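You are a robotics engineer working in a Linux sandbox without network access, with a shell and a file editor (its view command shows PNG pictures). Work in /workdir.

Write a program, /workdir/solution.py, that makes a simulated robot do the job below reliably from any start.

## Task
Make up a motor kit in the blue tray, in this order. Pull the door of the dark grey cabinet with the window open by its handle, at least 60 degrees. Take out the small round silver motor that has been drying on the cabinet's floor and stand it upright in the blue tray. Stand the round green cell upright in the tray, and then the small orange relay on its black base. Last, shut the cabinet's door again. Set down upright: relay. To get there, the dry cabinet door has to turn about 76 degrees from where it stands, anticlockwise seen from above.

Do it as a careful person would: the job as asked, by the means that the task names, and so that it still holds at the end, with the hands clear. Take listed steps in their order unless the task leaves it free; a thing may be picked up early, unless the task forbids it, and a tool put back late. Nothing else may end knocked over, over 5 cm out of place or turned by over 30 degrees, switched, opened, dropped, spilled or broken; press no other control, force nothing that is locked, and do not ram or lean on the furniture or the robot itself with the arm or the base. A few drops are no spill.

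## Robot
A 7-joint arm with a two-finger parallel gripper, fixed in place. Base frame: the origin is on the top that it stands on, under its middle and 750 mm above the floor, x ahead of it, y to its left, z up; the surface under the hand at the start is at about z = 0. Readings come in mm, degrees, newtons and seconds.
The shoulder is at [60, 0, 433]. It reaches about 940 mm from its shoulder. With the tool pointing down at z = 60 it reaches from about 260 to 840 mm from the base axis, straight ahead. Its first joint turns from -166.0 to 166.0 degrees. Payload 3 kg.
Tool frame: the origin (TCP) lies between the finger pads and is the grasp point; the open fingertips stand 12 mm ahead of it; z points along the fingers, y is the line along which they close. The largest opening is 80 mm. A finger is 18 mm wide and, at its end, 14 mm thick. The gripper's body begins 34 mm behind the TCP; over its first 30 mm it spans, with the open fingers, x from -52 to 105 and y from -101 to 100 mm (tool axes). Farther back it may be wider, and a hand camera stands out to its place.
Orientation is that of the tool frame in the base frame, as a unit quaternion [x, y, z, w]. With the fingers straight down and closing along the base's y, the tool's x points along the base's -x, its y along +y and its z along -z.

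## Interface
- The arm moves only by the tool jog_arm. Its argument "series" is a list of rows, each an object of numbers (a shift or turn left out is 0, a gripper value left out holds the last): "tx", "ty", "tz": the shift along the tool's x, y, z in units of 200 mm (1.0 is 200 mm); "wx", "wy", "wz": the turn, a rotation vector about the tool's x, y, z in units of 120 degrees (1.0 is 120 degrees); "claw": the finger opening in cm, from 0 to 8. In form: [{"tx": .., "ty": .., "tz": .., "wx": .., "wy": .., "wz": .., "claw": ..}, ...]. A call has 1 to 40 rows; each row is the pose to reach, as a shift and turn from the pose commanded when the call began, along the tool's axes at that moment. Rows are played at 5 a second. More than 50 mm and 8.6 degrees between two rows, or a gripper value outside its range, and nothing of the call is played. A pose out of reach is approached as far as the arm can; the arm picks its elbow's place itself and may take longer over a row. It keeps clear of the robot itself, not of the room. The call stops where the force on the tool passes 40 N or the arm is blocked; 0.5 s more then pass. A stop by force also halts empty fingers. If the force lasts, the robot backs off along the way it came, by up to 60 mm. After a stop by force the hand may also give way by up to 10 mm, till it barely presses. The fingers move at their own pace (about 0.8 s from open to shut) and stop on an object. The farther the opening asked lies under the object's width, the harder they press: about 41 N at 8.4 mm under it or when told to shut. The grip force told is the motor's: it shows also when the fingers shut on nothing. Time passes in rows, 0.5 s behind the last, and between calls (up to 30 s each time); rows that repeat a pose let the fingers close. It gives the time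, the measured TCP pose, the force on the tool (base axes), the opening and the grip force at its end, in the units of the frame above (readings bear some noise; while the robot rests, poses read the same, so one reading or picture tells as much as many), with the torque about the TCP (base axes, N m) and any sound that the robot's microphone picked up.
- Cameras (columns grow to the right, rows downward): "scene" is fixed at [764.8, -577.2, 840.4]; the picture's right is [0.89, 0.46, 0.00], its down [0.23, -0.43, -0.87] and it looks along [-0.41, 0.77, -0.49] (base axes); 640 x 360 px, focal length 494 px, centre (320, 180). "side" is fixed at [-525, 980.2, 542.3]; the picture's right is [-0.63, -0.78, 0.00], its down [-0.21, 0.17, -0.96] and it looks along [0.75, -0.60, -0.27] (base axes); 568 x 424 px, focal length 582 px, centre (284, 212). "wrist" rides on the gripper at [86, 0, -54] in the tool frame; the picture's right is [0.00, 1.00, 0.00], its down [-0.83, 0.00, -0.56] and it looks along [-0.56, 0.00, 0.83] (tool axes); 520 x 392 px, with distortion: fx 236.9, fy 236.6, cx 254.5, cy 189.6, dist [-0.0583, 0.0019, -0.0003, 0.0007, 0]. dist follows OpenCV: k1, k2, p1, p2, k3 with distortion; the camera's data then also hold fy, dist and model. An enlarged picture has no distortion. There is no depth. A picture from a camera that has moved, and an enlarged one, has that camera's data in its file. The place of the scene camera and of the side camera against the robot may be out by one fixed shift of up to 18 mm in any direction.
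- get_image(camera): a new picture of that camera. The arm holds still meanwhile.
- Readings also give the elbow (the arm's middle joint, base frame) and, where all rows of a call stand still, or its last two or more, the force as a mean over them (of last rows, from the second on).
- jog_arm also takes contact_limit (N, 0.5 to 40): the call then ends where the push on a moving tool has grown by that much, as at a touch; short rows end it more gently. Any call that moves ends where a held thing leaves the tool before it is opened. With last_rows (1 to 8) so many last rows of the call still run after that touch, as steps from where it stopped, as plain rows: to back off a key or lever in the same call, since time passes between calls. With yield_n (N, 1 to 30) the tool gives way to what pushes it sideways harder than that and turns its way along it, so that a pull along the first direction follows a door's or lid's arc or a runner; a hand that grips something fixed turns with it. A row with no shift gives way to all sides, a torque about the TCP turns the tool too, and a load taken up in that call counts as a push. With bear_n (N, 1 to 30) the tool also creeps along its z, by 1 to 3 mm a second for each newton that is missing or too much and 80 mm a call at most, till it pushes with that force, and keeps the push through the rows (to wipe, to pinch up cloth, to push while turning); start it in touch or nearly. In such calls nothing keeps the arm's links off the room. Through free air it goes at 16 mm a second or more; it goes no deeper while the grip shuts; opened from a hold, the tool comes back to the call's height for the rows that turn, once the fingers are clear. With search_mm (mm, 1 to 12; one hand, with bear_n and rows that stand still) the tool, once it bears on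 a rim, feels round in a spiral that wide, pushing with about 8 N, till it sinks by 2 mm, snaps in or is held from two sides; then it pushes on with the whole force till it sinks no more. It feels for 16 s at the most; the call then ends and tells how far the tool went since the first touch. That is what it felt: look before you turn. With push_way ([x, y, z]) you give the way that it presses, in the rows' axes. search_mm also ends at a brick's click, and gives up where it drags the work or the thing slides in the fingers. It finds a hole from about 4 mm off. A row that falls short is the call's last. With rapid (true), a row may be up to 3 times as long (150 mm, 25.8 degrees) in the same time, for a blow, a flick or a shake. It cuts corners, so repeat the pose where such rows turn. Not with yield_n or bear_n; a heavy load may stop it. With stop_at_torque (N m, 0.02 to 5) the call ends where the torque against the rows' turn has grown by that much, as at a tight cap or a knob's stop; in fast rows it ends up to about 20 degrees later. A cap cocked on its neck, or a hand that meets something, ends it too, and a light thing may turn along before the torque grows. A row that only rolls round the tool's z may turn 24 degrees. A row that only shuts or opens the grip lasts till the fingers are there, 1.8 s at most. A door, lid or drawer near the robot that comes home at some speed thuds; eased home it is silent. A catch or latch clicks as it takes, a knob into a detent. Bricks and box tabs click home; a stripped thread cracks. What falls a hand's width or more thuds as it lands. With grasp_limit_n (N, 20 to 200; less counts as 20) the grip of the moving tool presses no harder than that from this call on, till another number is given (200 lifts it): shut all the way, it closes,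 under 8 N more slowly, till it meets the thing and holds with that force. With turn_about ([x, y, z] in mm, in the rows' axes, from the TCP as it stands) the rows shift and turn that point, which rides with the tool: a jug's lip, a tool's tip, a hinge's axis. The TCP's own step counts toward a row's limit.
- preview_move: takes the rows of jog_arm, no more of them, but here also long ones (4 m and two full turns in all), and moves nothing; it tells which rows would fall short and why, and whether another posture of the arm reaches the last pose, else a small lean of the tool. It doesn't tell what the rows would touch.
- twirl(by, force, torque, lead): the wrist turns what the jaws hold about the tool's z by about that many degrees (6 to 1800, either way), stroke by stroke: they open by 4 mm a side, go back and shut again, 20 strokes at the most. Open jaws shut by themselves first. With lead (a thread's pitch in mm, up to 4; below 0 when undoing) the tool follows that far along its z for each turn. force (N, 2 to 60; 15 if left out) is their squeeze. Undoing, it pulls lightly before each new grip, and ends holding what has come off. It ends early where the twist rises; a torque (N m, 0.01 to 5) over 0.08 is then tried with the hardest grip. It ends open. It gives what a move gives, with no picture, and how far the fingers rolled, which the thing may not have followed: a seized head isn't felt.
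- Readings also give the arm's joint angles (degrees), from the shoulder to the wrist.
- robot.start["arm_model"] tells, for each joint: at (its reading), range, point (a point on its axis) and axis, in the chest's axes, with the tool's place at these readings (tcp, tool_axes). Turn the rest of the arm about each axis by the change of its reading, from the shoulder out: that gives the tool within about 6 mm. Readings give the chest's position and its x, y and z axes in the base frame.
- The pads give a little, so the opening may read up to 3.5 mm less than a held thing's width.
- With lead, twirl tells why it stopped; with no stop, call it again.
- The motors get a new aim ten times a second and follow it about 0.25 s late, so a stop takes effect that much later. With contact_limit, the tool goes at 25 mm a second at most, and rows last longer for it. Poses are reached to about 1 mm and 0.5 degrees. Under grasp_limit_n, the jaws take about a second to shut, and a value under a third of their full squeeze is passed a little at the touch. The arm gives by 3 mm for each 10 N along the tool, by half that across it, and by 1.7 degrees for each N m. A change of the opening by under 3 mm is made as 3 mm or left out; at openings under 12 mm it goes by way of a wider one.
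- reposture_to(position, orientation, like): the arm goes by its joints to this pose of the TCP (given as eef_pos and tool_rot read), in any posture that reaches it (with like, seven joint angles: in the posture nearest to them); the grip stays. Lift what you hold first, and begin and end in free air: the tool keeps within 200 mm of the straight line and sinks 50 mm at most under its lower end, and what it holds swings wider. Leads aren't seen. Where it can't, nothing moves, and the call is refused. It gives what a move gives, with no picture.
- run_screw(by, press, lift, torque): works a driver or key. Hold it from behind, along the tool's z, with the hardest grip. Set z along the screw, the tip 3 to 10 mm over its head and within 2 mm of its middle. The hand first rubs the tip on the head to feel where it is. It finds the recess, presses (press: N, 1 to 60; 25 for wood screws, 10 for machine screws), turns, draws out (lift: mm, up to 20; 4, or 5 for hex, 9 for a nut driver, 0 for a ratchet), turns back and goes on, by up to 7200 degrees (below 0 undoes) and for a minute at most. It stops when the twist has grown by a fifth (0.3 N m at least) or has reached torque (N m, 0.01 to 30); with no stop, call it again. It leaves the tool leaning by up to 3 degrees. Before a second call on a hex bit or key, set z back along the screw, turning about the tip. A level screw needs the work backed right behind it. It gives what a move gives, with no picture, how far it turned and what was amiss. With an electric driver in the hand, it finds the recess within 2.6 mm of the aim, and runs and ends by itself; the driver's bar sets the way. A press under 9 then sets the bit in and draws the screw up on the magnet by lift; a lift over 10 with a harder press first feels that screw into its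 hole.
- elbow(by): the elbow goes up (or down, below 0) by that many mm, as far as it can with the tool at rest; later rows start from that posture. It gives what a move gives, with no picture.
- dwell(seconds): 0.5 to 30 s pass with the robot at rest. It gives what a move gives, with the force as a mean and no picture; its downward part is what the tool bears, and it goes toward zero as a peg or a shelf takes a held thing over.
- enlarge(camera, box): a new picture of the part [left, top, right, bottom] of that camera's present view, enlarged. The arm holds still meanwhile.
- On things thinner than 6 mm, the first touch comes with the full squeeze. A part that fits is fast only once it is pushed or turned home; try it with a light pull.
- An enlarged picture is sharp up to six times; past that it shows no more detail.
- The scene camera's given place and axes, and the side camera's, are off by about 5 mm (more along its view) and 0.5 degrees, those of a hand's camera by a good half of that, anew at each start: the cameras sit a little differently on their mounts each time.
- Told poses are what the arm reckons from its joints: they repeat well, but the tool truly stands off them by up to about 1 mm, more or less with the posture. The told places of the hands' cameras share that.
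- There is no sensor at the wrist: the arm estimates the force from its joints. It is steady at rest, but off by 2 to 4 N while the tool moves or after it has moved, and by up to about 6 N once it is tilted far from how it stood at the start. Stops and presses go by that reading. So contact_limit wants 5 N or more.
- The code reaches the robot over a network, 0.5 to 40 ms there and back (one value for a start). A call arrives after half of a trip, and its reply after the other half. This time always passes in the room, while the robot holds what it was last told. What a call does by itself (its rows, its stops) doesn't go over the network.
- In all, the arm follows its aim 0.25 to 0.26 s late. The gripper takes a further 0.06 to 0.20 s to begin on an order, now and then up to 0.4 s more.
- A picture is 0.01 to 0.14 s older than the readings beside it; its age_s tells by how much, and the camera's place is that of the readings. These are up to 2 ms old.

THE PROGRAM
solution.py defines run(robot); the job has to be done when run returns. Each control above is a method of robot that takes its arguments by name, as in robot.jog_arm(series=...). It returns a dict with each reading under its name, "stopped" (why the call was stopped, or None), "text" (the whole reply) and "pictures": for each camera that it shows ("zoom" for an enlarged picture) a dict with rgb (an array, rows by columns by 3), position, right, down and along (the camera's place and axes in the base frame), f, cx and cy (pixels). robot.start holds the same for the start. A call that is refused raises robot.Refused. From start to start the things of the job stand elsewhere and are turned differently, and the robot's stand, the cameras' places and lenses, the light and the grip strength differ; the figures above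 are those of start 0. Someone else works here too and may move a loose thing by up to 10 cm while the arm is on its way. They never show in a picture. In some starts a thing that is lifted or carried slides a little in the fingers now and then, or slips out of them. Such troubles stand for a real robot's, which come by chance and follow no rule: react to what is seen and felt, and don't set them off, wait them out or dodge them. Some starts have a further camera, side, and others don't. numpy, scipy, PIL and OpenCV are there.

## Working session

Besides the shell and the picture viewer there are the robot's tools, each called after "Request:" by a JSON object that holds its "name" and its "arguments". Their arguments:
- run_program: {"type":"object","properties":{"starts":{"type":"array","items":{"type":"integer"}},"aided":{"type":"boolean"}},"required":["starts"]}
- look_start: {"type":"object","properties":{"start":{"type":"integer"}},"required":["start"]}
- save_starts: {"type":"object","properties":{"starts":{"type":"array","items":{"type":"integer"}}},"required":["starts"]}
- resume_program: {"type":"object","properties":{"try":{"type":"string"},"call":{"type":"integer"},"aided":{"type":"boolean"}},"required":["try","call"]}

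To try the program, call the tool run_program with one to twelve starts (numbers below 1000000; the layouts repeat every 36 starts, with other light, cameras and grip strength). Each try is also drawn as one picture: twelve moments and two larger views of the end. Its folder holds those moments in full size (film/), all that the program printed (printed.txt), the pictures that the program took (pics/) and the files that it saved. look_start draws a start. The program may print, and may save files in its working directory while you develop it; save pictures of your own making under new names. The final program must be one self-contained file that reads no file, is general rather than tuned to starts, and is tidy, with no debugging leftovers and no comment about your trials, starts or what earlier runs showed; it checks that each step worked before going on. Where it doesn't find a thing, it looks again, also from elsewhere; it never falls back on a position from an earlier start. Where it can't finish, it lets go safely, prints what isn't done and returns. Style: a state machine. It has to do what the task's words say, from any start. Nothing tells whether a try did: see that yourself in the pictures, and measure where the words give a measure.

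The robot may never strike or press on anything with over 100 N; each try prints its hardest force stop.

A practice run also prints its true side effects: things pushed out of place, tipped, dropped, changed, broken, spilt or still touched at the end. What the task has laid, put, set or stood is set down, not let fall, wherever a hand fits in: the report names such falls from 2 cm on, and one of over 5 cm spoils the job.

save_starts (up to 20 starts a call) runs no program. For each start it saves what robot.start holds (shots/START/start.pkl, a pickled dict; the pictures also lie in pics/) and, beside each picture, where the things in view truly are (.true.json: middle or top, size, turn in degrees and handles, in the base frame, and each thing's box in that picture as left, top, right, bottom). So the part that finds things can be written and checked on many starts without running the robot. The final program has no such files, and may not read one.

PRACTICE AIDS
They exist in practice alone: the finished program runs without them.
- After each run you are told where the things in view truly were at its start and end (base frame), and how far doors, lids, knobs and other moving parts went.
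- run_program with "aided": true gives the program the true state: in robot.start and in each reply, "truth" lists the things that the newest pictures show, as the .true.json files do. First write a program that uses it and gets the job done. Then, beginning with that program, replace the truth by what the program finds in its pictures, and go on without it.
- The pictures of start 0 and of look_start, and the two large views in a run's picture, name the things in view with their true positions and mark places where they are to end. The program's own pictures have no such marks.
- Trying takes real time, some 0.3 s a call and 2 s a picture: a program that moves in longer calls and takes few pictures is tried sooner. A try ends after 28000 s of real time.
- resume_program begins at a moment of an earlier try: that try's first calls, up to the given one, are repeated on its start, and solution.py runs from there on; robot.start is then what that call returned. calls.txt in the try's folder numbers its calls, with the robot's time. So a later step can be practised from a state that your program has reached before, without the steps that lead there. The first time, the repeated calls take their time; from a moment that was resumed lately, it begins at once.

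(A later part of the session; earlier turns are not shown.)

```bash
cd /workdir && cat src/60_job.py
```

```text
# --------------------------------------------------------------------------
# The job
# --------------------------------------------------------------------------

class State(Enum):
    CHOOSE = auto()
    FIND_CABINET = auto()
    SURVEY = auto()
    FIND_DOOR = auto()
    OPEN_DOOR = auto()
    LOCATE = auto()
    ROLL = auto()
    PICK = auto()
    CARRY = auto()
    SET_DOWN = auto()
    CHECK_KIT = auto()
    SHUT_DOOR = auto()
    RECOVER = auto()
    GIVE_UP = auto()
    END = auto()


# Scores of a fit that is worth a closer look, that bears out what was expected, and that holds by itself.
HINT, FOUND, CERTAIN = 0.23, 0.3, 0.45
# The cell needs more than the others, as a green circuit board comes close to it.
PART_IS_CERTAIN = {MOTOR: CERTAIN, CELL: 0.52, RELAY: CERTAIN}
# Door angles to work at, and those that make way for a part that is under the door.
OPEN_ANGLES, NARROW_ANGLES = (76, 84, 68, 88, 64), (50, 35, 20)
SHUT_ANGLE = 2.0
CLOSE = (220, 270, 330)
# Bench places to look at, in the cabinet's frame, and from how far.
VANTAGES = (((-270, 150, 0), 450), ((-140, 240, 0), 300), ((-400, 240, 0), 300), ((-380, 10, 0), 300),
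            ((-140, 40, 0), 300), ((-600, 100, 0), 350))
LOW_CARRY = 230.0
MOST_SETBACKS = 10


class Job:
    """Each state has a method of its name that does one step and returns the next state."""

    def __init__(self, robot):
        self.robot = robot
        self.arm = Arm(robot)
        self.room = Room()
        self.correction = None
        self.door_is_known = self.door_was_opened = False
        self.door_goal = None
        self.part = None
        self.hold = self.berths = self.placing = None
        self.tray_is_checked = False
        self.whereabouts = {}
        self.failed_grasps = []
        self.touched, self.set_in_tray, self.done, self.abandoned = set(), set(), set(), set()
        self.setbacks = Counter()

    def run(self):
        state = State.CHOOSE
        while state is not State.END:
            try:
                state = getattr(self, state.name.lower())()
            except (Setback, self.robot.Refused) as setback:
                print(f"{state.name.lower().replace('_', ' ')}: {setback}")
                state = self.after_setback(state)
        self.report()

    def after_setback(self, state):
        self.setbacks[self.part] += 1
        if state is State.GIVE_UP:
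            return State.END
        if self.setbacks[None] > MOST_SETBACKS:
            return State.GIVE_UP
        return State.CHOOSE if state is State.RECOVER else State.RECOVER

    def report(self):
        undone = [f"the {part.name} does not stand in the tray" for part in KIT if part not in self.done]
        if not self.door_was_opened:
            undone.insert(0, "the door was not opened")
        elif not self.door_is_known or self.room.door_angle > SHUT_ANGLE:
            undone.append("the door is not shut")
        print("Not done: " + "; ".join(undone) + "." if undone else "The kit stands in the tray and the door is shut.")

    # ---- states ----

    def choose(self):
        """Goes on with the first thing that is still to do."""
        room = self.room
        if self.hold:
            return State.CARRY
        self.abandoned |= {part for part in KIT if self.setbacks[part] > MOST_SETBACKS}
        self.part = None
        if not room.cabinet:
            return State.FIND_CABINET
        if not self.door_is_known:
            return State.FIND_DOOR
        if not room.tray:
            return State.SURVEY
        waiting = [part for part in KIT if part not in self.done | self.abandoned]
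        if not waiting:
            return State.SHUT_DOOR if room.door_angle > SHUT_ANGLE else State.END
        if not self.door_goal or abs(room.door_angle - self.door_goal) > 3:
            return State.OPEN_DOOR
        self.part = waiting[0]
        return State.LOCATE

    def find_cabinet(self):
        """First roughly, from the fixed cameras and from high up, then closely by its front panel."""
        pictures = [Picture(data, FREE_ROWS if camera == "wrist" else None)
                    for camera, data in self.robot.start["pictures"].items()]
        bearing = heading(locate_cabinet(pictures).frame.to_base(CABINET.middle))
        for turn in (0, 45, -45, 90, -90, 135, -135):
            target = spin(np.clip(wrap(bearing + turn), -150, 150)) @ [620, 0, 100]
            overview = self.view(target, heading(target) + np.array([0, 20, -20]), (35, 25, 45), (620, 680))
            pictures.append(overview)
            rough = locate_cabinet(pictures)
            if rough.frame and match([overview], CABINET, [rough.frame], 30, 6)[0].score > FOUND:
                break
        else:
            raise Setback("the cabinet is not in sight")
        self.room.cabinet = rough.frame
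        try:
            yaws = rough.frame.yaw + np.array([0, 15, -15, 30, -30])
            front = self.view(rough.frame.to_base((0, 185, 80)), yaws, (55, 45, 35), (350, 400, 300))
        finally:
            self.room.cabinet = None
        seen = measure_cabinet(front, rough.frame)
        if seen.score < FOUND:
            raise Setback("the cabinet's panel is not where it seemed to be")
        self.room.cabinet = seen.frame
        return State.CHOOSE

    def find_door(self):
        """Measures the door's angle from above."""
        room, cabinet = self.room, self.room.cabinet
        picture = self.view(cabinet.to_base((-120, 180, 300)), cabinet.yaw + np.array([0, -30, 30, -60, 60]), (30, 20), (330, 380))
        angle, lead = measure_door(picture, room, np.arange(0, 93, 0.75))
        room.door_angle = angle if angle > SHUT_ANGLE else 0.0
        if lead < 0.07:
            raise Setback("the door does not show clearly")
        self.door_is_known = True
        return State.CHOOSE

    def survey(self):
        """Finds the tray, and the parts that stand on the bench."""
        room = self.room
        for picture, target in self.vantages():
            tray = find_tray([picture], room, target, 500)
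            if tray.score > CERTAIN and not room.tray:
                room.tray = tray.frame
            for part in {CELL, RELAY} - set(room.parts):
                seen = best(find_part([picture], room, part, target, 400, False))
                if seen.score > PART_IS_CERTAIN[part]:
                    self.note(part, seen.frame)
            if room.tray and CELL in room.parts and RELAY in room.parts:
                break
        if not room.tray:
            raise Setback("the tray is not in sight")
        return State.CHOOSE

    def open_door(self):
        waiting = [part for part in KIT if part in self.room.parts and part not in self.done]
        self.door_goal = self.door_goal or self.best_door_angle(waiting, OPEN_ANGLES)
        self.swing_door(self.door_goal)
        self.door_was_opened = self.door_is_known = True
        return State.CHOOSE

    def locate(self):
        """Looks for the part where it was last, then all over the bench."""
        room, part = self.room, self.part
        room.parts.pop(part, None)
        checked = []
        for picture, target, radius in self.searches(part):
            for seen in find_part([picture], room, part, target, radius, part in self.touched)[:3]:
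                middle = seen.frame.to_base(part.middle)
                if seen.score < (CERTAIN if any(np.linalg.norm(middle - other) < 25 for other in checked) else HINT):
                    continue
                checked.append(middle)
                if not self.confirm(part, seen, picture):
                    continue
                if part in self.set_in_tray and room.stands_in_tray(part):
                    self.done.add(part)
                    return State.CHOOSE
                return State.PICK
        self.touched.add(part)
        self.setbacks[part] += 3
        raise Setback(f"the {part.name} is not in sight")

    def pick(self):
        arm, room, part = self.arm, self.room, self.part
        _, self.berths, ranked = self.plan_transfer(room, part)
        if not ranked:
            narrow = () if room.in_cabinet(room.middle_of(part)) else NARROW_ANGLES
            self.door_goal = self.best_door_angle([part], OPEN_ANGLES + narrow)
            return State.ROLL if abs(self.door_goal - room.door_angle) < 3 else State.OPEN_DOOR
        hold, play = ranked[0].choice
        arm.open(hold.width + play)
        option = self.begin(self.by_carry(ranked))
        grasp, lifted, away = self.aimed(option.poses[3::3])
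        self.failed_grasps.append(grasp)
        arm.move(grasp, contact_limit=12)
        arm.grip(hold.width)
        self.failed_grasps.pop()
        self.hold, self.tray_is_checked = hold, False
        del room.parts[part]
        arm.move(lifted, away, step=8)
        return State.CARRY

    def roll(self):
        """Rolls a part that lies too close to a wall to be taken, with a light press on its top."""
        arm, room, part = self.arm, self.room, self.part
        ranked = [] if room.parts[part].upright else arm.rank(*strokes(room, part))
        self.setbacks[part] += 1 if ranked else 3
        if not ranked:
            raise Setback(f"the {part.name} is out of reach")
        arm.open(0)
        (touch, axes), *stroke = self.aimed(self.begin(ranked).poses[3::3])
        arm.move((touch + 6 * UP, axes), contact_limit=12)
        if not arm.feel_down(touch - 6 * UP):
            raise Setback(f"the fingers did not meet the {part.name}")
        press = arm.place - touch - 1.5 * UP
        arm.move(*((place + press, axes) for place in (touch, *(place for place, _ in stroke))), step=6)
        return State.CHOOSE

    def carry(self):
        """Takes the part to just over its place, and sees that the tray is still there."""
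        arm, room, hold = self.arm, self.room, self.hold
        ranked = arm.rank(*carries(room, hold, arm.pose, self.berths), onward=True)
        if ranked:
            self.placing = ranked[0]
            arm.move(*self.placing.poses[:-7])
        else:
            self.placing = self.begin(arm.rank(*placings(room, hold, self.berths)))
        if room.in_tray(self.placing.choice.origin) and not self.tray_is_checked:
            self.tray_is_checked = True
            if match([self.picture()], TRAY, [room.tray], 4, 1.5)[0].score < FOUND:
                self.look_at_tray()
                self.berths = tray_berths(room, hold.part)
                return State.CARRY
        return State.SET_DOWN

    def set_down(self):
        arm, room, hold = self.arm, self.room, self.hold
        berth, (place, _), away = self.placing.choice, self.placing.poses[-4], self.placing.poses[-1]
        if arm.feel_down(place - 8 * UP) and arm.place[2] > place[2] + 21:
            arm.move((place + HOVER * UP, arm.axes))
            self.berths = [other for other in self.berths if np.linalg.norm(other[0].origin - berth.origin) > 35]
            raise Setback(f"something is in the {hold.part.name}'s way down")
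        self.hold = None
        self.note(hold.part, berth)
        arm.open(hold.width + RELEASE_PLAY)
        arm.move(away)
        if self.door_goal in NARROW_ANGLES and berth.upright:
            self.door_goal = None
        if not room.in_tray(berth.origin):
            self.setbacks[hold.part] += 1
            return State.CHOOSE
        self.set_in_tray.add(hold.part)
        return State.CHECK_KIT

    def check_kit(self):
        """Sees that each part that was set in the tray stands there."""
        room, picture = self.room, self.look_at_tray()
        self.done.clear()
        for part in self.set_in_tray & set(room.parts):
            seen = best(find_part([picture], room, part, room.middle_of(part), 10, True))
            if seen.score > FOUND:
                self.note(part, seen.frame)
                if room.stands_in_tray(part):
                    self.done.add(part)
        return State.CHOOSE

    def shut_door(self):
        self.swing_door(0.0)
        self.find_door()
        if self.room.door_angle:
            raise Setback("the door has not stayed shut")
        return State.CHECK_KIT

    def recover(self):
        """Frees the hand, unless it still has a good hold of a part, and backs away."""
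        if not (self.hold and self.arm.held_width) or self.setbacks[self.part] > MOST_SETBACKS:
            self.let_go()
        elif self.hold.can_stand and self.setbacks[self.part] % 3 == 0:
            self.berths = bench_berths(self.room, self.part)
        self.back_off()
        return State.CHOOSE

    def give_up(self):
        self.let_go()
        self.back_off()
        return State.END

    # ---- the hand ----

    def let_go(self):
        """Opens the jaws; a part that is still in them is first lowered till it stands."""
        arm, hold, self.hold = self.arm, self.hold, None
        arm.held_width = None
        if hold:
            floor = self.room.floor_under(arm.place)
            self.whereabouts[hold.part] = floor + 15 * UP
            if arm.opening > 3:
                arm.feel_down(floor + LOWEST_TCP * UP)
        if 3 < arm.opening < 31:
            arm.open(arm.opening + RELEASE_PLAY)

    def aimed(self, poses):
        """The poses, shifted to where the part shows from close by. From here on it counts as touched."""
        room, part = self.room, self.part
        seen = fit_part([self.picture()], room, part, room.parts[part])
        shift = seen.frame.to_base(part.middle) - room.middle_of(part)
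        if seen.score < HINT or np.linalg.norm(shift) > 9:
            raise Setback(f"the {part.name} is no longer where it was")
        self.touched.add(part)
        self.set_in_tray.discard(part)
        return [(place + shift, axes) for place, axes in poses]

    def back_off(self):
        setting = Setting(self.room.boxes(without=self.part) + BENCH_TOP, self.arm.opening, self.hold and self.hold.spheres())
        ranked = self.arm.rank(*retreats(self.arm.pose, setting), onward=True)
        if ranked:
            self.arm.trace(ranked[0].poses, contact_limit=15)

    def begin(self, ranked):
        """Travels to the first of the ranked Options that it can. A load stays over the bench, and low, if it can."""
        free = Setting(self.room.boxes(), self.arm.opening, self.hold and self.hold.spheres(sag=16))
        if not self.hold or not ranked:
            return self.arm.begin(ranked, free)
        margins = self.room.to_edge([self.arm.place, ranked[0].poses[0][0]])
        fenced = replace(free, fences=[self.room.beyond_edge(min(EDGE_MARGIN, *margins) - 8)])
        return self.arm.begin(ranked, replace(fenced, ceiling=LOW_CARRY), fenced, free)

    # ---- looking ----

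    def picture(self):
        data = self.robot.get_image(camera="wrist")["pictures"]["wrist"]
        if self.correction is None:
            self.correction = camera_correction(Picture(data), self.arm.opening)
        return Picture(data, FREE_ROWS, self.correction)

    def view(self, target, yaws, pitches, distances):
        setting = Setting(self.room.boxes() + BENCH_CLUTTER, self.arm.opening, self.hold and self.hold.spheres(sag=16))
        self.begin(self.arm.rank(*views(self.room, target, yaws, pitches, distances, setting)))
        return self.picture()

    def view_close(self, target, yaw=None, pitches=(25, 10, 40, 55), distances=CLOSE):
        """A look at a place from near by, best along `yaw`, which else is away from the robot."""
        if self.room.in_cabinet(target):
            return self.view(target, self.room.cabinet.yaw + np.array([0, -15, 15, -30]), (50, 60, 70), (220, 270))
        turns = (0, 30, -30, 60, -60, 90, -90, 120, -120, 150, -150) if yaw is None else (0, 180, 25, -25, 155, -155, 50, -50)
        return self.view(target, (heading(target) if yaw is None else yaw) + np.array(turns), pitches, distances)

    def enlarged(self, picture, target):
        """The surroundings of a point in the present view, enlarged."""
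        half = np.array([80, 60]) * picture.focal / np.linalg.norm(target - picture.eye)
        middle = np.clip(picture.pixels(target)[0], half, np.array(picture.rgb.shape[1::-1]) - half)
        reply = self.robot.enlarge(camera="wrist", box=[int(edge) for edge in (*(middle - half), *(middle + half))])
        return Picture(reply["pictures"]["zoom"], correction=self.correction)

    def vantages(self):
        """Pictures of the bench from one place after another, each with the point that it looks at."""
        cabinet = self.room.cabinet
        yaws = cabinet.yaw + np.array([90, -90, 70, -70, 45, -45, 0])
        for point, distance in VANTAGES:
            target = cabinet.to_base(point)
            with suppress(NoRoom):
                yield self.view(target, yaws, (5, 20, 35), (distance, distance - 40, distance + 60)), target

    def searches(self, part):
        """Pictures to look for a part in, each with the middle and the radius of the search."""
        shelf = self.room.cabinet.to_base((70, 190, CABINET_FLOOR + 20))
        target = self.whereabouts.get(part, shelf if part is MOTOR else None)
        if target is not None:
            with suppress(NoRoom):
                picture = self.view_close(target, distances=(320, 280, 240) if part in self.touched else CLOSE)
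                yield picture, target, 200
                if not self.room.in_cabinet(target):
                    yield self.view_close(target, heading(picture.axes[:, 0]), (40, 25, 10)), target, 170
        for picture, target in self.vantages():
            yield picture, target, 350
        if part is MOTOR:
            yield self.view_close(shelf), shelf, 250

    def confirm(self, part, seen, picture):
        """Notes where the part is, if it shows plainly or an enlarged look from another side bears it out."""
        middle = seen.frame.to_base(part.middle)
        if seen.score < PART_IS_CERTAIN[part] or not seen.frame.upright or np.linalg.norm(middle - picture.eye) > 340:
            yaw = heading(picture.axes[:, 0]) if seen.frame.upright else seen.frame.yaw
            try:
                picture = self.enlarged(self.view_close(middle, yaw, (40, 25, 10)), middle)
            except NoRoom:
                return False
            seen = best(find_part([picture], self.room, part, middle, 10, part in self.touched))
        if seen.score < PART_IS_CERTAIN[part]:
            return False
        self.note(part, seen.frame)
        if part is CELL and not seen.frame.upright:
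            self.note(part, self.tab_on_top(seen.frame, picture))
        return True

    def tab_on_top(self, frame, picture):
        """A lying cell's frame the right way round, for which its ends are looked at if need be."""
        found = cell_by_its_tab(picture, self.room, frame)
        for end in (frame, CELL.end_for_end(frame)):
            top = end.to_base(CELL.size[2] * UP)
            if not found:
                with suppress(NoRoom):
                    picture = self.view(top, end.yaw + np.array([180, 160, 200, 140, 220]), (45, 35, 55), CLOSE)
                    found = cell_by_its_tab(self.enlarged(picture, top), self.room, frame)
        return found or frame

    def note(self, part, frame):
        self.room.parts[part] = frame
        self.whereabouts[part] = self.room.middle_of(part)

    def look_at_tray(self):
        """Finds the tray anew, looking further afield if need be, and returns a picture of it."""
        room = self.room
        picture = self.view_close(room.tray.to_base(15 * UP), pitches=(15, 30, 45))
        seen = find_tray([picture], room, room.tray.origin, 150)
        if seen.score < CERTAIN:
            picture, seen = next(((picture, seen) for picture, target in self.vantages()
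                                  for seen in [find_tray([picture], room, target, 500)] if seen.score > CERTAIN), (picture, None))
        if seen is None:
            raise Setback("the tray is not in sight")
        room.move_tray(seen.frame)
        return picture

    # ---- planning ----

    def plan_transfer(self, room, part):
        """The cost, the berths and the ranked picks for the hold that suits both picking and placing. A part that
        can't go straight into the tray is first stood on the bench or, failing that, laid where it is easier to take."""
        holds = upright_holds(part) if room.parts[part].upright else lying_holds(room, part)
        standable = [hold for hold in holds if hold.can_stand]
        for detour, (usable, berths_for) in enumerate(((standable, tray_berths), (standable, bench_berths),
                                                       (holds, partial(lying_berths, rank=self.arm.rank)))):
            if usable and (detour < 2 or not room.parts[part].upright):
                berths = berths_for(room, part)
                cost, ranked = self.best_picks(room, usable, berths)
                if ranked:
                    return cost + 40 * detour, berths, ranked
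        return 200, None, []

    def best_picks(self, room, holds, berths):
        lowest, chosen = np.inf, []
        for hold in holds:
            if hold.cost + 4 > lowest:
                break
            ways = placings(room, hold, berths)
            if not shortlist(*ways):
                continue
            for options, settings in picks(room, hold, self.failed_grasps):
                ranked = self.arm.rank([option for option in options if option.cost + 4 < lowest], settings)
                if ranked and ranked[0].cost + 2 < lowest:
                    placing = self.arm.planner.rank(*ways, ranked[0].posture)
                    if not placing:
                        break
                    if ranked[0].cost + placing[0].cost < lowest:
                        lowest, chosen = ranked[0].cost + placing[0].cost, ranked
        return lowest, chosen

    def by_carry(self, ranked):
        """The best few of the ranked picks, reordered by how well the part can be carried on from them."""
        def cost(pick):
            ways = carries(self.room, pick.choice[0], pick.poses[-1], self.berths)
            onward = self.arm.planner.rank(*ways, pick.last_posture, onward=True)
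            return pick.cost + (onward[0].cost if onward else 45)

        return sorted(distinct(ranked, 6), key=cost)

    def best_door_angle(self, parts, angles):
        """The angle that leaves the arm the most room to transfer the parts."""
        costs = {self.door_goal: 190} if self.door_goal else {}
        for angle in (angle for angle in angles if angle not in costs):
            room = replace(self.room, door_angle=angle, parts=dict(self.room.parts))
            each = [0]
            for part in parts:
                each.append(self.plan_transfer(room, part)[0])
                del room.parts[part]
            swing = self.arm.rank(*swings(self.room, angle))
            costs[angle] = sum(each) + (swing[0].cost if swing else 1e3) + abs(angle - OPEN_ANGLES[0]) / 3
            if swing and max(each) < (150 if self.door_goal else 18):
                break
        return min(costs, key=costs.get)

    # ---- the door ----

    def swing_door(self, goal):
        """Takes the handle and leads the door round its hinge, giving way to what pushes across the arc.
        A door to be shut is eased home till its catch has clicked and it bears on its frame."""
        arm, room = self.arm, self.room
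        arm.open(HANDLE_OPENING)
        option = self.begin(arm.rank(*swings(room, goal)))
        self.door_is_known = False
        arm.move(option.poses[2], contact_limit=12)
        free = arm.force
        arm.grip(HANDLE_WIDTH)
        end = goal or min(2.5, room.door_angle)
        stages = np.array_split(np.linspace(room.door_angle, end, 43)[1:], 7)
        if not goal:
            stages += [[angle, angle] for angle in np.arange(end - 0.3, -2.5, -0.3)]
        aim, give, clicked = option.poses[2], np.zeros(3), False
        for angles in stages:
            inward, force = room.door.axes[:, 0], arm.force - free
            clicked |= arm.clicked
            if not goal and room.door_angle < 1.5 and -force @ inward > (8 if clicked else 28):
                break
            give += 0.1 * (force - (force @ inward) * inward)
            poses = [handle_pose(room.cabinet.turned(angle).shifted(give), *option.choice) for angle in angles]
            if not arm.follow(poses, origin=aim):
                room.door_angle = wrap(heading(room.cabinet.to_local(arm.place - give)) - heading(HANDLE))
                raise Setback(f"the door is held up ({arm.stopped})")
            aim, room.door_angle = poses[-1], angles[-1]
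        room.door_angle = goal
        arm.open(HANDLE_OPENING)
        arm.move((option.poses[-1][0] + give, option.poses[-1][1]))


def run(robot):
    Job(robot).run()
```

```bash
cd /workdir && cat src/00_head.py src/10_arm.py src/20_world.py; cat /tmp/fz_lie.txt | cut -c1-220; ps aux | grep -E "fake|fuzz" | head
```

```text
"""Makes up a motor kit in the blue tray."""

from collections import Counter
from contextlib import suppress
from dataclasses import dataclass, field, replace
from enum import Enum, auto
from functools import partial
from itertools import compress, groupby, product

import cv2
import numpy as np
from scipy.ndimage import maximum_filter1d
from scipy.sparse import csr_matrix
from scipy.sparse.csgraph import dijkstra
from scipy.spatial.distance import cdist
from scipy.spatial.transform import Rotation

# --------------------------------------------------------------------------
# Geometry helpers
# --------------------------------------------------------------------------

UP = np.array([0.0, 0.0, 1.0])


def spin(degrees):
    """Rotation about the vertical."""
    c, s = np.cos(np.radians(degrees)), np.sin(np.radians(degrees))
    return np.array([[c, -s, 0.0], [s, c, 0.0], [0.0, 0.0, 1.0]])


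def tipped(degrees):
    """Rotation that tips the vertical over towards x."""
    return Rotation.from_euler("y", degrees, degrees=True).as_matrix()


def unit(vector):
    return vector / np.linalg.norm(vector)


def heading(vector):
    return float(np.degrees(np.arctan2(vector[1], vector[0])))


def wrap(degrees, period=360.0):
    return (degrees + period / 2) % period - period / 2


def hand(yaw, tilt=0.0):
    """Tool axes with level jaws. The camera looks towards `yaw`; the fingers
    point down, swung towards `yaw` by `tilt` (away from it when negative)."""
    c, s = np.cos(np.radians(tilt)), np.sin(np.radians(tilt))
    return spin(yaw) @ np.array([[-c, 0.0, s], [0.0, 1.0, 0.0], [-s, 0.0, -c]])


def chain(a, b, radius, count):
    return [(*p, radius) for p in np.linspace(a, b, count)]


# --------------------------------------------------------------------------
# The arm's kinematics and shape
# --------------------------------------------------------------------------

# From the shoulder to the wrist with the arm stretched, and from the wrist to the TCP.
ARM_LENGTH, WRIST_LENGTH = 720.0, 210.0
# Spheres (x, y, z, radius) round each link, from the shoulder, all joints at zero.
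LINK_SPHERES = {
    2: chain((0, 0, 130), (0, 0, 200), 64, 2),
    3: chain((0, 0, 230), (40, 30, 285), 60, 2) + chain((82, 15, 316), (82, 55, 316), 57, 2),
    4: chain((82, -15, 316), (82, -55, 316), 57, 2) + chain((40, -30, 350), (0, 0, 410), 60, 2),
    5: chain((0, 0, 440), (0, 10, 495), 58, 2) + chain((0, 55, 545), (0, 85, 640), 40, 4)
    + chain((0, 35, 700), (0, 80, 700), 55, 2),
    6: chain((0, -5, 700), (-45, -5, 700), 50, 2) + chain((-88, 0, 665), (-88, 0, 735), 48, 3),
}
# Spheres round the hand, in the tool frame.
HAND_SPHERES = (
    [(0, 0, -135, 48), (0, 0, -110, 42), (0, -50, -125, 30), (0, -70, -122, 24), (0, 85, -100, 20)]
    + chain((0, -86, -54), (0, 86, -54), 20, 11) + chain((0, -80, -76), (0, 80, -76), 26, 7)
    + chain((-41, -14, -62), (-41, 14, -62), 15, 2) + chain((-41, -14, -82), (-41, 14, -82), 15, 2)
    + chain((40, 0, -90), (70, 0, -74), 10, 3) + [(91, 0, -60, 21)]
)
FINGERTIP = 12.0
# Spheres round one finger, y counted outwards from its pad.
FINGER_SPHERES = [(-3, 7, 5, 7.5), (3, 7, 5, 7.5), (0, 8, -6, 10), (0, 13, -18, 11), (0, 16, -30, 12)]


class Kinematics:
    """Forward and inverse kinematics for batches of postures (degrees, mm)."""

    def __init__(self, start):
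        model = start["arm_model"]
        chest, axes = np.array(start["chest position"]), np.array(start["chest axes"])
        self.low, self.high = np.array(model["range"], float).T
        self.points = chest + np.array(model["point"]) @ axes
        self.axes = np.array(model["axis"]) @ axes
        self.axes /= np.linalg.norm(self.axes, axis=1, keepdims=True)
        self.tcp = chest + np.array(model["tcp"]) @ axes
        self.tool = Rotation.from_matrix((np.array(model["tool_axes"]) @ axes).T).as_matrix()
        self._rebase(-np.array(model["at"]))
        self.shoulder = self.points[0]

    def _rebase(self, change):
        """Re-express the model at zero joint readings."""
        self.cross = np.cross(np.eye(3)[None], self.axes[:, None, :])
        turns, shifts = (part[0] for part in self._links(change[None]))
        self.points = np.einsum("jab,jb->ja", turns, self.points) + shifts
        self.axes = np.einsum("jab,jb->ja", turns, self.axes)
        self.tcp, self.tool = turns[6] @ self.tcp + shifts[6], turns[6] @ self.tool
        self.cross = np.cross(np.eye(3)[None], self.axes[:, None, :])

    def _links(self, q):
        a = np.radians(q)[:, :, None, None]
        turns = np.eye(3) + np.sin(a) * self.cross + (1 - np.cos(a)) * (self.cross @ self.cross)
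        shifts = self.points - (turns @ self.points[:, :, None])[..., 0]
        for j in range(1, 7):
            shifts[:, j] = shifts[:, j - 1] + (turns[:, j - 1] @ shifts[:, j, :, None])[..., 0]
            turns[:, j] = turns[:, j - 1] @ turns[:, j]
        return turns, shifts

    def forward(self, q):
        """Tool places, tool axes and Jacobians (metres, radians)."""
        turns, shifts = self._links(np.atleast_2d(q))
        place = turns[:, 6] @ self.tcp + shifts[:, 6]
        points = (turns @ self.points[:, :, None])[..., 0] + shifts
        axes = (turns @ self.axes[:, :, None])[..., 0]
        jacobian = np.concatenate([np.cross(axes, place[:, None] - points) / 1000, axes], axis=2)
        return place, turns[:, 6] @ self.tool, jacobian.transpose(0, 2, 1)

    def track(self, q, place, axes, rounds=3, damping=1e-5, limited=False):
        """Least joint motion to the poses, as the arm makes it; also the miss in mm."""
        q = np.array(np.atleast_2d(q), float)
        for done in range(rounds + 1):
            p, r, jacobian = self.forward(q)
            turn = Rotation.from_matrix(axes @ r.transpose(0, 2, 1)).as_rotvec()
            error = np.concatenate([(place - p) / 1000, turn], axis=1)
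            if done == rounds:
                return q, np.linalg.norm(error * [1000, 1000, 1000, 200, 200, 200], axis=1)
            back = jacobian.transpose(0, 2, 1)
            step = np.degrees(back @ np.linalg.solve(jacobian @ back + damping * np.eye(6), error[..., None]))[..., 0]
            q += step / np.maximum(1, np.abs(step).max(axis=1, keepdims=True) / 25)
            if limited:
                q = np.clip(q, self.low + 2, self.high - 2)

    def margin(self, q):
        """Degrees left to the nearest joint stop."""
        return np.minimum(q - self.low, self.high - q).min(axis=-1)

    def spheres(self, q):
        """Centres and radii of the link spheres, with the tool poses."""
        turns, shifts = self._links(np.atleast_2d(q))
        centres, radii = [], []
        for link, balls in LINK_SPHERES.items():
            balls = np.array(balls, float)
            local = balls[:, :3] + self.shoulder
            centres.append(local @ turns[:, link - 1].transpose(0, 2, 1) + shifts[:, link - 1, None])
            radii.append(balls[:, 3])
        place = turns[:, 6] @ self.tcp + shifts[:, 6]
        return np.concatenate(centres, axis=1), np.concatenate(radii), place, turns[:, 6] @ self.tool


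def finger_spheres(opening):
    one = np.array(FINGER_SPHERES, float) + [0, opening / 2, 0, 0]
    return np.vstack([one, one * [1, -1, 1, 1]])
# --------------------------------------------------------------------------
# The things of the job and the room they take up
# --------------------------------------------------------------------------

@dataclass
class Frame:
    """A place, a turn about the vertical and, for a thing that lies, how it is tipped over."""
    origin: np.ndarray
    yaw: float = 0.0
    rest: np.ndarray = field(default_factory=lambda: np.eye(3))

    @property
    def axes(self):
        return spin(self.yaw) @ self.rest

    @property
    def upright(self):
        return self.rest[2, 2] > 0.9

    def to_base(self, points):
        return self.origin + np.asarray(points, float) @ self.axes.T

    def to_local(self, points):
        return (np.asarray(points, float) - self.origin) @ self.axes

    def shifted(self, shift):
        return replace(self, origin=self.origin + shift)

    def turned(self, degrees, pivot=(0, 0, 0)):
        """Turned about the vertical through one of its own points."""
        turned = replace(self, yaw=self.yaw + degrees)
        return turned.shifted(self.to_base(pivot) - turned.to_base(pivot))

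    def box(self, low, high, rounding=0.0):
        """An obstacle: middle, half sizes, yaw and the radius of its upright edges."""
        low, high = np.array(low, float), np.array(high, float)
        return np.r_[self.to_base((low + high) / 2), np.abs(self.rest) @ (high - low) / 2, self.yaw, rounding]


@dataclass(frozen=True)
class Solid:
    """A box, or the upright cylinder within it."""
    low: tuple
    high: tuple
    colour: str = None
    is_round: bool = False


class Shape:
    """Solids that make up a thing. Its frame has the origin under its foot and z along its height."""

    def __init__(self, *solids):
        self.solids = solids
        self.corners = np.array([corner for solid in solids for corner in product(*zip(solid.low, solid.high))], float)
        self.low, self.high = self.corners.min(axis=0), self.corners.max(axis=0)
        self.middle, self.size = (self.low + self.high) / 2, self.high - self.low

    def boxes(self, frame):
        return [frame.box(solid.low, solid.high) for solid in self.solids]

    def resting(self, spot, yaw, rest=np.eye(3)):
        """Its frame when it rests on a level surface with its middle over the spot."""
        frame = Frame(np.zeros(3), yaw, rest)
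        return frame.shifted(spot - [*frame.to_base(self.middle)[:2], frame.to_base(self.corners)[:, 2].min()])


class Part(Shape):
    """A part of the kit, with the ways to take it: (axis that the jaws close along, width, height)."""

    def __init__(self, name, solids, grips):
        super().__init__(*solids)
        self.name, self.grips = name, grips
        self.is_round = solids[0].is_round
        rolls = {0: 90} if self.is_round else {0: 95, 90: 100, 180: 95, 270: 100}
        self.lying_rests = [tipped(angle) @ spin(roll) for roll, angle in rolls.items()]

    def end_for_end(self, frame):
        """The frame that puts it in the same place with its top and its foot swapped."""
        return Frame(frame.to_base(self.size[2] * UP), frame.yaw + 180, spin(180) @ frame.rest @ tipped(180))

    def boxes(self, frame):
        return [frame.box(self.low, self.high, self.high[0] if self.is_round and frame.upright else 0)]


def cylinder(radius, foot, top, colour=None, x=0.0):
    return Solid((x - radius, -radius, foot), (x + radius, radius, top), colour, True)


MOTOR = Part("motor", [cylinder(13.4, 0, 3.5), cylinder(13.2, 3.5, 37), cylinder(4.5, 37, 40),
                       cylinder(3.5, 42.5, 49, "orange")], [(1, 27, 24), (1, 27, 29), (1, 27, 35)])
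CELL = Part("cell", [cylinder(13, 0, 49.8, "green"), cylinder(4, 49.8, 50)],
            [(1, 26, 31), (1, 26, 36), (1, 26, 42)])
RELAY = Part("relay", [Solid((-15, -11, 0), (15, 11, 4), "black"), cylinder(8, 4, 22, "orange", x=-4.5),
                       Solid((8.5, -7, 4), (11.5, 7, 24), "orange"), Solid((-13, -6, 24), (13, 6, 26))],
             [(1, 16, 19.5), (0, 26, 19.5)])
KIT = (MOTOR, CELL, RELAY)

TRAY_FLOOR = 3.0
TRAY = Shape(*(Solid(low, high, "blue") for low, high in (
    ((-75, -60, 0), (-72, 60, 30)), ((72, -60, 0), (75, 60, 30)), ((-75, -60, 0), (75, -57, 30)),
    ((-75, 57, 0), (75, 60, 30)), ((-75, -60, 0), (75, 60, TRAY_FLOOR)))))
TRAY_WALLS = Shape(*TRAY.solids[:4])

# The cabinet's frame: origin on the bench under the hinge, x into the cabinet, y along the shut door.
CABINET_FLOOR = 100.0
BENCH_EDGE = 372.0
HANDLE, HANDLE_WIDTH = np.array([-40.0, 333.0, 250.0]), 10.0
DOOR = Shape(Solid((-8, -3, 100), (10, 357, 400), "dark"), Solid((-8.5, 23, 125), (10.5, 331, 376), "dark"))
HANDLE_BAR = Shape(Solid((-46, 327, 188), (-34, 339, 312)), Solid((-46, 327, 188), (0, 339, 200)),
                   Solid((-46, 327, 300), (0, 339, 312)))
CABINET = Shape(Solid((11, -3, 0), (291, 357, 400), "dark"), Solid((10, 7, 12), (11, 347, 96), "pale"),
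                Solid((9, 180, 36), (10, 256, 66), "dark"), *DOOR.solids)
CABINET_PANEL = Shape(Solid((10, 7, 12), (11, 347, 96), "pale"), Solid((9, 180, 36), (10, 256, 66), "black"),
                      Solid((-8, -3, 100), (10, 357, 123), "black"))
# The cabinet's base, back, roof, sides, shelf and switch.
CABINET_WALLS = Shape(*(Solid(*corners) for corners in (
    ((8, -3, 0), (291, 357, CABINET_FLOOR)), ((270, -3, 0), (291, 357, 400)), ((10, -3, 384), (291, 357, 400)),
    ((10, -3, 0), (291, 14, 400)), ((10, 341, 0), (291, 357, 400)), ((55, -3, 276), (291, 357, 286)),
    ((-6, 298, 22), (10, 329, 70)))))
# Room kept for the bench's instruments, which stand beyond the cabinet's hinge side.
INSTRUMENTS = Shape(*(Solid(*corners) for corners in (
    ((-1200, -600, 0), (300, -150, 150)), ((-1200, -600, 0), (300, -200, 370)), ((-536, -74, 0), (-404, 38, 41)),
    ((-529, -66, 40), (-412, 33, 66)), ((-504, 30, 57), (-436, 58, 67)))))

BASE = Frame(np.zeros(3))
# The bench itself, with the flat things that lie on it, and with small things that may stand on it.
BENCH_TOP, BENCH_FLATS, BENCH_CLUTTER = ([BASE.box((-3000, -3000, -100), (3000, 3000, z))] for z in (0, 20, 50))
# Until the cabinet is found, anything of its height may stand anywhere round the robot.
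UNKNOWN = [BASE.turned(yaw).box((400, -3000, 0), (3000, 3000, 410)) for yaw in range(0, 360, 45)]
STAND_PLATE = Shape(Solid((-210, -138, 57), (143, 215, 101)))
STAND = [BASE.box(STAND_PLATE.low - 6, STAND_PLATE.high + 6), BASE.box((-130, -130, 0), (130, 130, 70), 130),
         BASE.box((-205, 130, 100), (-135, 200, 1200), 35)]
OWN_COLUMN = [BASE.box((-95, -95, 100), (135, 95, 200), 70), BASE.box((-10, -70, 100), (130, 70, 400), 70),
              BASE.box((-55, -115, 365), (175, 115, 500), 115)]


def distance_to(boxes, points, far=130):
    """Distance from each point to the nearest of the boxes, up to `far`."""
    boxes, points = np.array(boxes, np.float32), np.asarray(points, np.float32)
    x, y, z = (np.ascontiguousarray(points[..., k]) for k in range(3))
    cos, sin = np.cos(np.radians(boxes[:, 6])), np.sin(np.radians(boxes[:, 6]))
    spans = boxes[:, 3:6] * np.abs([cos, cos, np.ones_like(cos)]).T + boxes[:, [4, 3, 5]] * np.abs([sin, sin, 0 * sin]).T + far
    near = ((boxes[:, :3] + spans > [x.min(), y.min(), z.min()]) & (boxes[:, :3] - spans < [x.max(), y.max(), z.max()])).all(axis=1)
    nearest = np.full(x.shape, far, np.float32)
    for (cx, cy, cz, hx, hy, hz, _, rounding), c, s in zip(boxes[near], cos[near], sin[near]):
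        a = np.abs((x - cx) * c + (y - cy) * s) - hx + rounding
        b = np.abs((y - cy) * c - (x - cx) * s) - hy + rounding
        flat = signed_length(a, b) - rounding
        nearest = np.minimum(nearest, signed_length(flat, np.abs(z - cz) - hz))
    return nearest


def signed_length(a, b):
    """Distance from a corner's inside, given the distances beyond its two sides; negative within."""
    return np.sqrt(np.maximum(a, 0) ** 2 + np.maximum(b, 0) ** 2) + np.minimum(np.maximum(a, b), 0)


@dataclass
class Room:
    """Where things were last seen."""
    cabinet: Frame = None
    door_angle: float = 0.0
    tray: Frame = None
    parts: dict = field(default_factory=dict)

    @property
    def door(self):
        return self.cabinet and self.cabinet.turned(self.door_angle)

    def things(self, without=None):
        """The shapes that stand on the bench, each with its frame."""
        things = [(CABINET_WALLS, self.cabinet), (DOOR, self.door), (HANDLE_BAR, self.door),
                  (TRAY_WALLS, self.tray), *self.parts.items()]
        return [(shape, frame) for shape, frame in things if frame and shape is not without]

    def solids(self, without=None):
        return [box for shape, frame in self.things(without) for box in shape.boxes(frame)]

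    def boxes(self, without=None):
        """All that the arm has to clear, the bench's top apart."""
        return STAND + (self.solids(without) + INSTRUMENTS.boxes(self.cabinet) if self.cabinet else UNKNOWN)

    def floors(self):
        return BENCH_TOP + [self.tray.box(TRAY.solids[4].low, TRAY.solids[4].high)]

    def in_tray(self, point):
        return self.tray is not None and (np.abs(self.tray.to_local(point)[:2]) < TRAY.high[:2] - 6).all()

    def in_cabinet(self, point):
        x, y, _ = self.cabinet.to_local(point)
        return 10 < x < 291 and -3 < y < 357

    def to_edge(self, points):
        """How far points are within the bench's front edge."""
        return BENCH_EDGE - self.cabinet.to_local(points)[..., 1]

    def beyond_edge(self, margin):
        """A box round all that is nearer to the bench's front edge than the margin, or past it."""
        return self.cabinet.box((-3000, BENCH_EDGE - margin, -100), (3000, 3000, 3000))

    def floor_under(self, point):
        height = CABINET_FLOOR if self.in_cabinet(point) else TRAY_FLOOR if self.in_tray(point) else 0.0
        return np.array([point[0], point[1], height])

    def middle_of(self, part):
        return self.parts[part].to_base(part.middle)

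    def stands_in_tray(self, part):
        return part in self.parts and self.parts[part].upright and self.in_tray(self.middle_of(part))

    def move_tray(self, tray):
        """Takes the tray's new place; what stands in it has gone along."""
        if self.tray:
            tray = replace(tray, yaw=self.tray.yaw + wrap(tray.yaw - self.tray.yaw, 180))
            for part, frame in self.parts.items():
                if self.in_tray(self.middle_of(part)):
                    origin = tray.to_base(self.tray.to_local(frame.origin))
                    self.parts[part] = Frame(origin, frame.yaw + tray.yaw - self.tray.yaw, frame.rest)
        self.tray = tray


0 ok 45s 142 hops 0/0 | door76 | m(27,24,29) 23 z50 | c(26,31,19) 18 z49 | SLIP relay [-150.  179.   14.] -111 | r(16,19,95)LAID 18 z46 | r(16,19,70)STOOD 12 z46 | r(16,20,0) 14 z49 | door0 
1 ok 32s 135 hops 0/0 | door76 | m(27,24,29) 22 z49 | SLIP cell [-178.  257.   16.] 102 | c(50,25,90)LAID 22 z46 | c(26,42,70) 37 z46 | r(16,20,0) 21 z50 | door0 
2 ok 55s 126 hops 0/0 | door76 | m(27,24,29) 27 z51 | c(26,31,19) 25 z54 | SLIP relay [-59. 169.   9.] 157 | r(26,18,74)STOOD 20 z46 | r(16,20,0) 31 z56 | door0 
3 ok 58s 137 hops 8/93 | door76 | m(27,24,29) 37 z48 | c(26,42,19) 25 z49 | SLIP relay [-303.  303.    9.] 96 | r(26,18,74)STOOD 27 z46 | r(16,20,10) 10 z-1 | door0 
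4 ok 147s 152 hops 0/0 | door76 | m(27,29,29) 18 z49 | c(26,31,19) 24 z49 | SLIP relay [-217.  131.   14.] -35 | r(26,12,95)LAID 25 z48 | r(16,19,70)STOOD 14 z46 | r(16,20,0) 16 z54 | door0 
5 ok 90s 136 hops 0/0 | door84 | m(27,24,29) 24 z49 | c(26,31,19) 22 z49 | SLIP relay [-256.  215.    9.] -125 | r(26,18,74)STOOD 20 z46 | r(16,20,0) 22 z54 | door0 
6 ok 97s 113 hops 0/0 | door76 | m(27,24,29) 19 z51 | SLIP cell [-253.  321.   13.] -1 | c(26,36,70) 42 z49 | r(16,20,0) 10 z51 | door0 
7 ok 168s 126 hops 0/0 | door76 | m(27,24,29) 21 z48 | c(26,42,19) 20 z50 | SLIP relay [-112.  159.    9.] 64 | r(26,17,74)STOOD 24 z51 | r(16,20,0) 12 z56 | door0 
8 ok 113s 153 hops 0/0 | door76 | m(27,24,29) 22 z51 | c(26,31,19) 24 z48 | SLIP relay [-27. 342.   9.] 87 | r(26,11,99)LAID 37 z56 | r(26,18,74)STOOD 21 z46 | r(16,20,0) 13 z49 | door0 
9 ok 91s 116 hops 0/0 | door76 | m(27,24,29) 17 z50 | SLIP cell [-201.  234.   13.] -46 | c(26,31,59) 46 z57 | r(16,20,10) 27 z50 | door0 
10 ok 35s 105 hops 0/0 | door76 | m(27,24,29) 19 z51 | c(26,31,19) 18 z49 | r(16,20,0) 12 z49 | door0 
11 ok 54s 145 hops 12/113 | door76 | SLIP motor [ 27. 254. 113.] 53 | m(27,35,124)LAID 52 z76 | m(27,35,64) 13 z-1 | c(26,31,19) 14 z53 | r(16,20,0) 24 z48 | door0 
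12 ok 50s 130 hops 0/0 | door76 | m(27,24,29) 16 z51 | SLIP cell [-70. 180.  13.] 86 | c(50,25,89)LAID 16 z46 | c(26,42,37) 24 z48 | r(16,20,0) 32 z55 | door0 
13 ok 39s 128 hops 0/0 | door76 | m(27,24,29) 18 z51 | c(26,31,19) 18 z48 | r(16,20,0) 25 z49 | SLIP relay [-137.  309.   12.] 148 tray | r(26,17,74)STOOD 26 z55 | r(16,20,0) 17 z51 | door0 
14 ok 31s 113 hops 0/0 | door76 | SLIP motor [-130.  303.   16.] -127 tray | m(27,35,70) 29 z46 | c(26,31,19) 23 z48 | r(16,20,0) 25 z56 | door0 
15 ok 103s 158 hops 0/0 | door88 | m(27,24,29) 28 z48 | c(26,31,19) 25 z56 | SLIP relay [-353.  261.   12.] -40 tray | r(26,11,100)LAID 17 z49 | r(26,18,74)STOOD 18 z46 | r(16,20,0) 22 z52 | door0 
16 ok 69s 114 hops 10/153 | door68 | m(27,24,29) 16 z51 | c(26,36,19) 9 z-1 | r(16,20,0) 19 z49 | door0 
17 ok 67s 165 hops 14/139 | door76 | m(27,24,29) 19 z49 | c(26,31,19) 7 z-1 | SLIP relay [-369.  215.   14.] -111 | r(16,19,42)STOOD 18 z46 | r(26,18,74)STOOD 22 z46 | r(16,20,0) 11 z49 | door0 
18 ok 43s 128 hops 0/0 | door84 | m(27,24,29) 24 z56 | c(26,31,19) 18 z61 | SLIP relay [-146.  157.   14.] 68 | r(16,19,75)STOOD 24 z46 | r(16,20,0) 22 z58 | door0 
19 ok 62s 130 hops 0/0 | door76 | m(27,24,29) 18 z50 | SLIP cell [-197.  177.   13.] -121 | c(26,31,89)LAID 16 z46 | c(26,42,70) 36 z48 | r(16,20,0) 19 z48 | door0 
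20 ok 59s 144 hops 0/0 | door76 | m(27,24,29) 18 z49 | c(26,31,19) 22 z51 | SLIP relay [-191.  114.    9.] -85 | r(26,18,145)LAID 20 z46 | r(26,18,74)STOOD 20 z46 | r(16,20,0) 21 z58 | door0 
21 ok 38s 146 hops 12/100 | door76 | SLIP motor [-39. 183.  16.] -133 | m(27,9,64)LAID 23 z46 | m(27,35,64) 19 z-1 | c(26,31,19) 33 z51 | r(16,20,0) 26 z55 | door0 
22 ok 56s 164 hops 9/96 | door76 | m(27,24,29) 15 z51 | c(26,31,19) 25 z48 | SLIP relay [-295.  193.   14.] -141 | r(16,19,37)STOOD 8 z-1 | r(26,18,74)STOOD 18 z46 | r(16,20,0) 28 z51 | door0 
23 ok 76s 138 hops 17/475 | door68 | SLIP motor [-93. 212.  16.] -170 tray | m(27,35,70) 29 z46 | c(26,31,29) 10 z-1 | r(16,20,0) 16 z49 | door0 
24 ok 104s 142 hops 0/0 | door88 | m(27,29,29) 20 z50 | SLIP cell [-405.  132.   13.] -93 | c(26,31,89)LAID 21 z46 | c(26,42,64) 29 z57 | r(16,20,0) 14 z49 | door0 
25 ok 41s 119 hops 0/0 | door76 | m(27,24,29) 17 z50 | SLIP cell [-419.  323.   13.] -30 | c(26,42,70) 38 z48 | r(16,20,0) 14 z48 | door0 
26 ok 41s 129 hops 0/0 | door76 | m(27,24,29) 16 z49 | c(26,31,19) 19 z48 | SLIP relay [-285.  270.    9.] 137 | r(26,18,75)STOOD 18 z46 | r(16,20,0) 19 z59 | door0 
27 ok 37s 111 hops 0/0 | door76 | SLIP motor [-105.  270.   16.] 106 tray | m(27,35,59) 16 z46 | c(26,31,19) 16 z51 | r(16,20,0) 20 z49 | door0 
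28 ok 47s 114 hops 0/0 | door84 | m(27,24,29) 17 z48 | SLIP cell [-232.  222.   13.] 79 | c(26,42,64) 33 z48 | r(16,20,10) 25 z51 | door0 
29 ok 40s 131 hops 0/0 | door76 | m(27,24,29) 15 z51 | c(26,31,19) 18 z50 | SLIP relay [-459.  171.   14.] -121 | r(16,19,75)STOOD 19 z46 | r(16,20,0) 31 z57 | door0 
30 ok 37s 128 hops 0/0 | door76 | SLIP motor [ -6. 206.  13.] -88 | m(49,25,90)LAID 29 z46 | m(27,35,64) 35 z46 | c(26,31,19) 16 z48 | r(16,20,0) 13 z49 | door0 
31 ok 64s 120 hops 0/0 | door76 | m(27,24,29) 21 z50 | SLIP cell [-274.  220.   13.] 109 | c(26,42,70) 31 z49 | r(16,20,0) 15 z53 | door0 
32 ok 37s 129 hops 0/0 | door76 | m(27,24,29) 17 z51 | c(26,31,19) 16 z48 | SLIP relay [-447.  243.    9.] 69 | r(26,18,47)STOOD 17 z46 | r(16,20,0) 13 z49 | door0 
33 ok 54s 132 hops 0/0 | door76 | m(27,24,29) 22 z49 | c(26,31,40) 16 z49 | SLIP relay [-399.  290.   14.] 87 | r(16,19,70)STOOD 15 z46 | r(16,20,0) 17 z49 | door0 
34 ok 67s 158 hops 18/228 | door76 | SLIP motor [ 56. 290. 113.] 129 | m(49,25,89)LAID 20 z-1 | m(27,35,64) 26 z47 | c(26,31,50) 21 z48 | r(16,20,10) 16 z49 | door0 
35 ok 39s 140 hops 10/127 | door76 | SLIP motor [-30. 187.  13.] -34 tray | m(27,9,109)LAID 32 z46 | m(27,35,64) 12 z-1 | c(26,31,19) 21 z49 | r(16,20,0) 23 z58 | door0 
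agent     3881  0.0  0.1   5260  4240 ?        S    09:24   0:00 sh -c sh dev/fuzz.sh move 0 35 > /tmp/fz_move.txt 2>&1; sh dev/fuzz.sh lie 0 35 > /tmp/fz_lie.txt 2>&1
agent     3889  0.0  0.1   5260  4196 ?        S    09:24   0:00 sh dev/fuzz.sh move 0 35
agent     4010  0.0  0.0   4320  2644 ?        S    09:36   0:00 grep -E fake|fuzz
```

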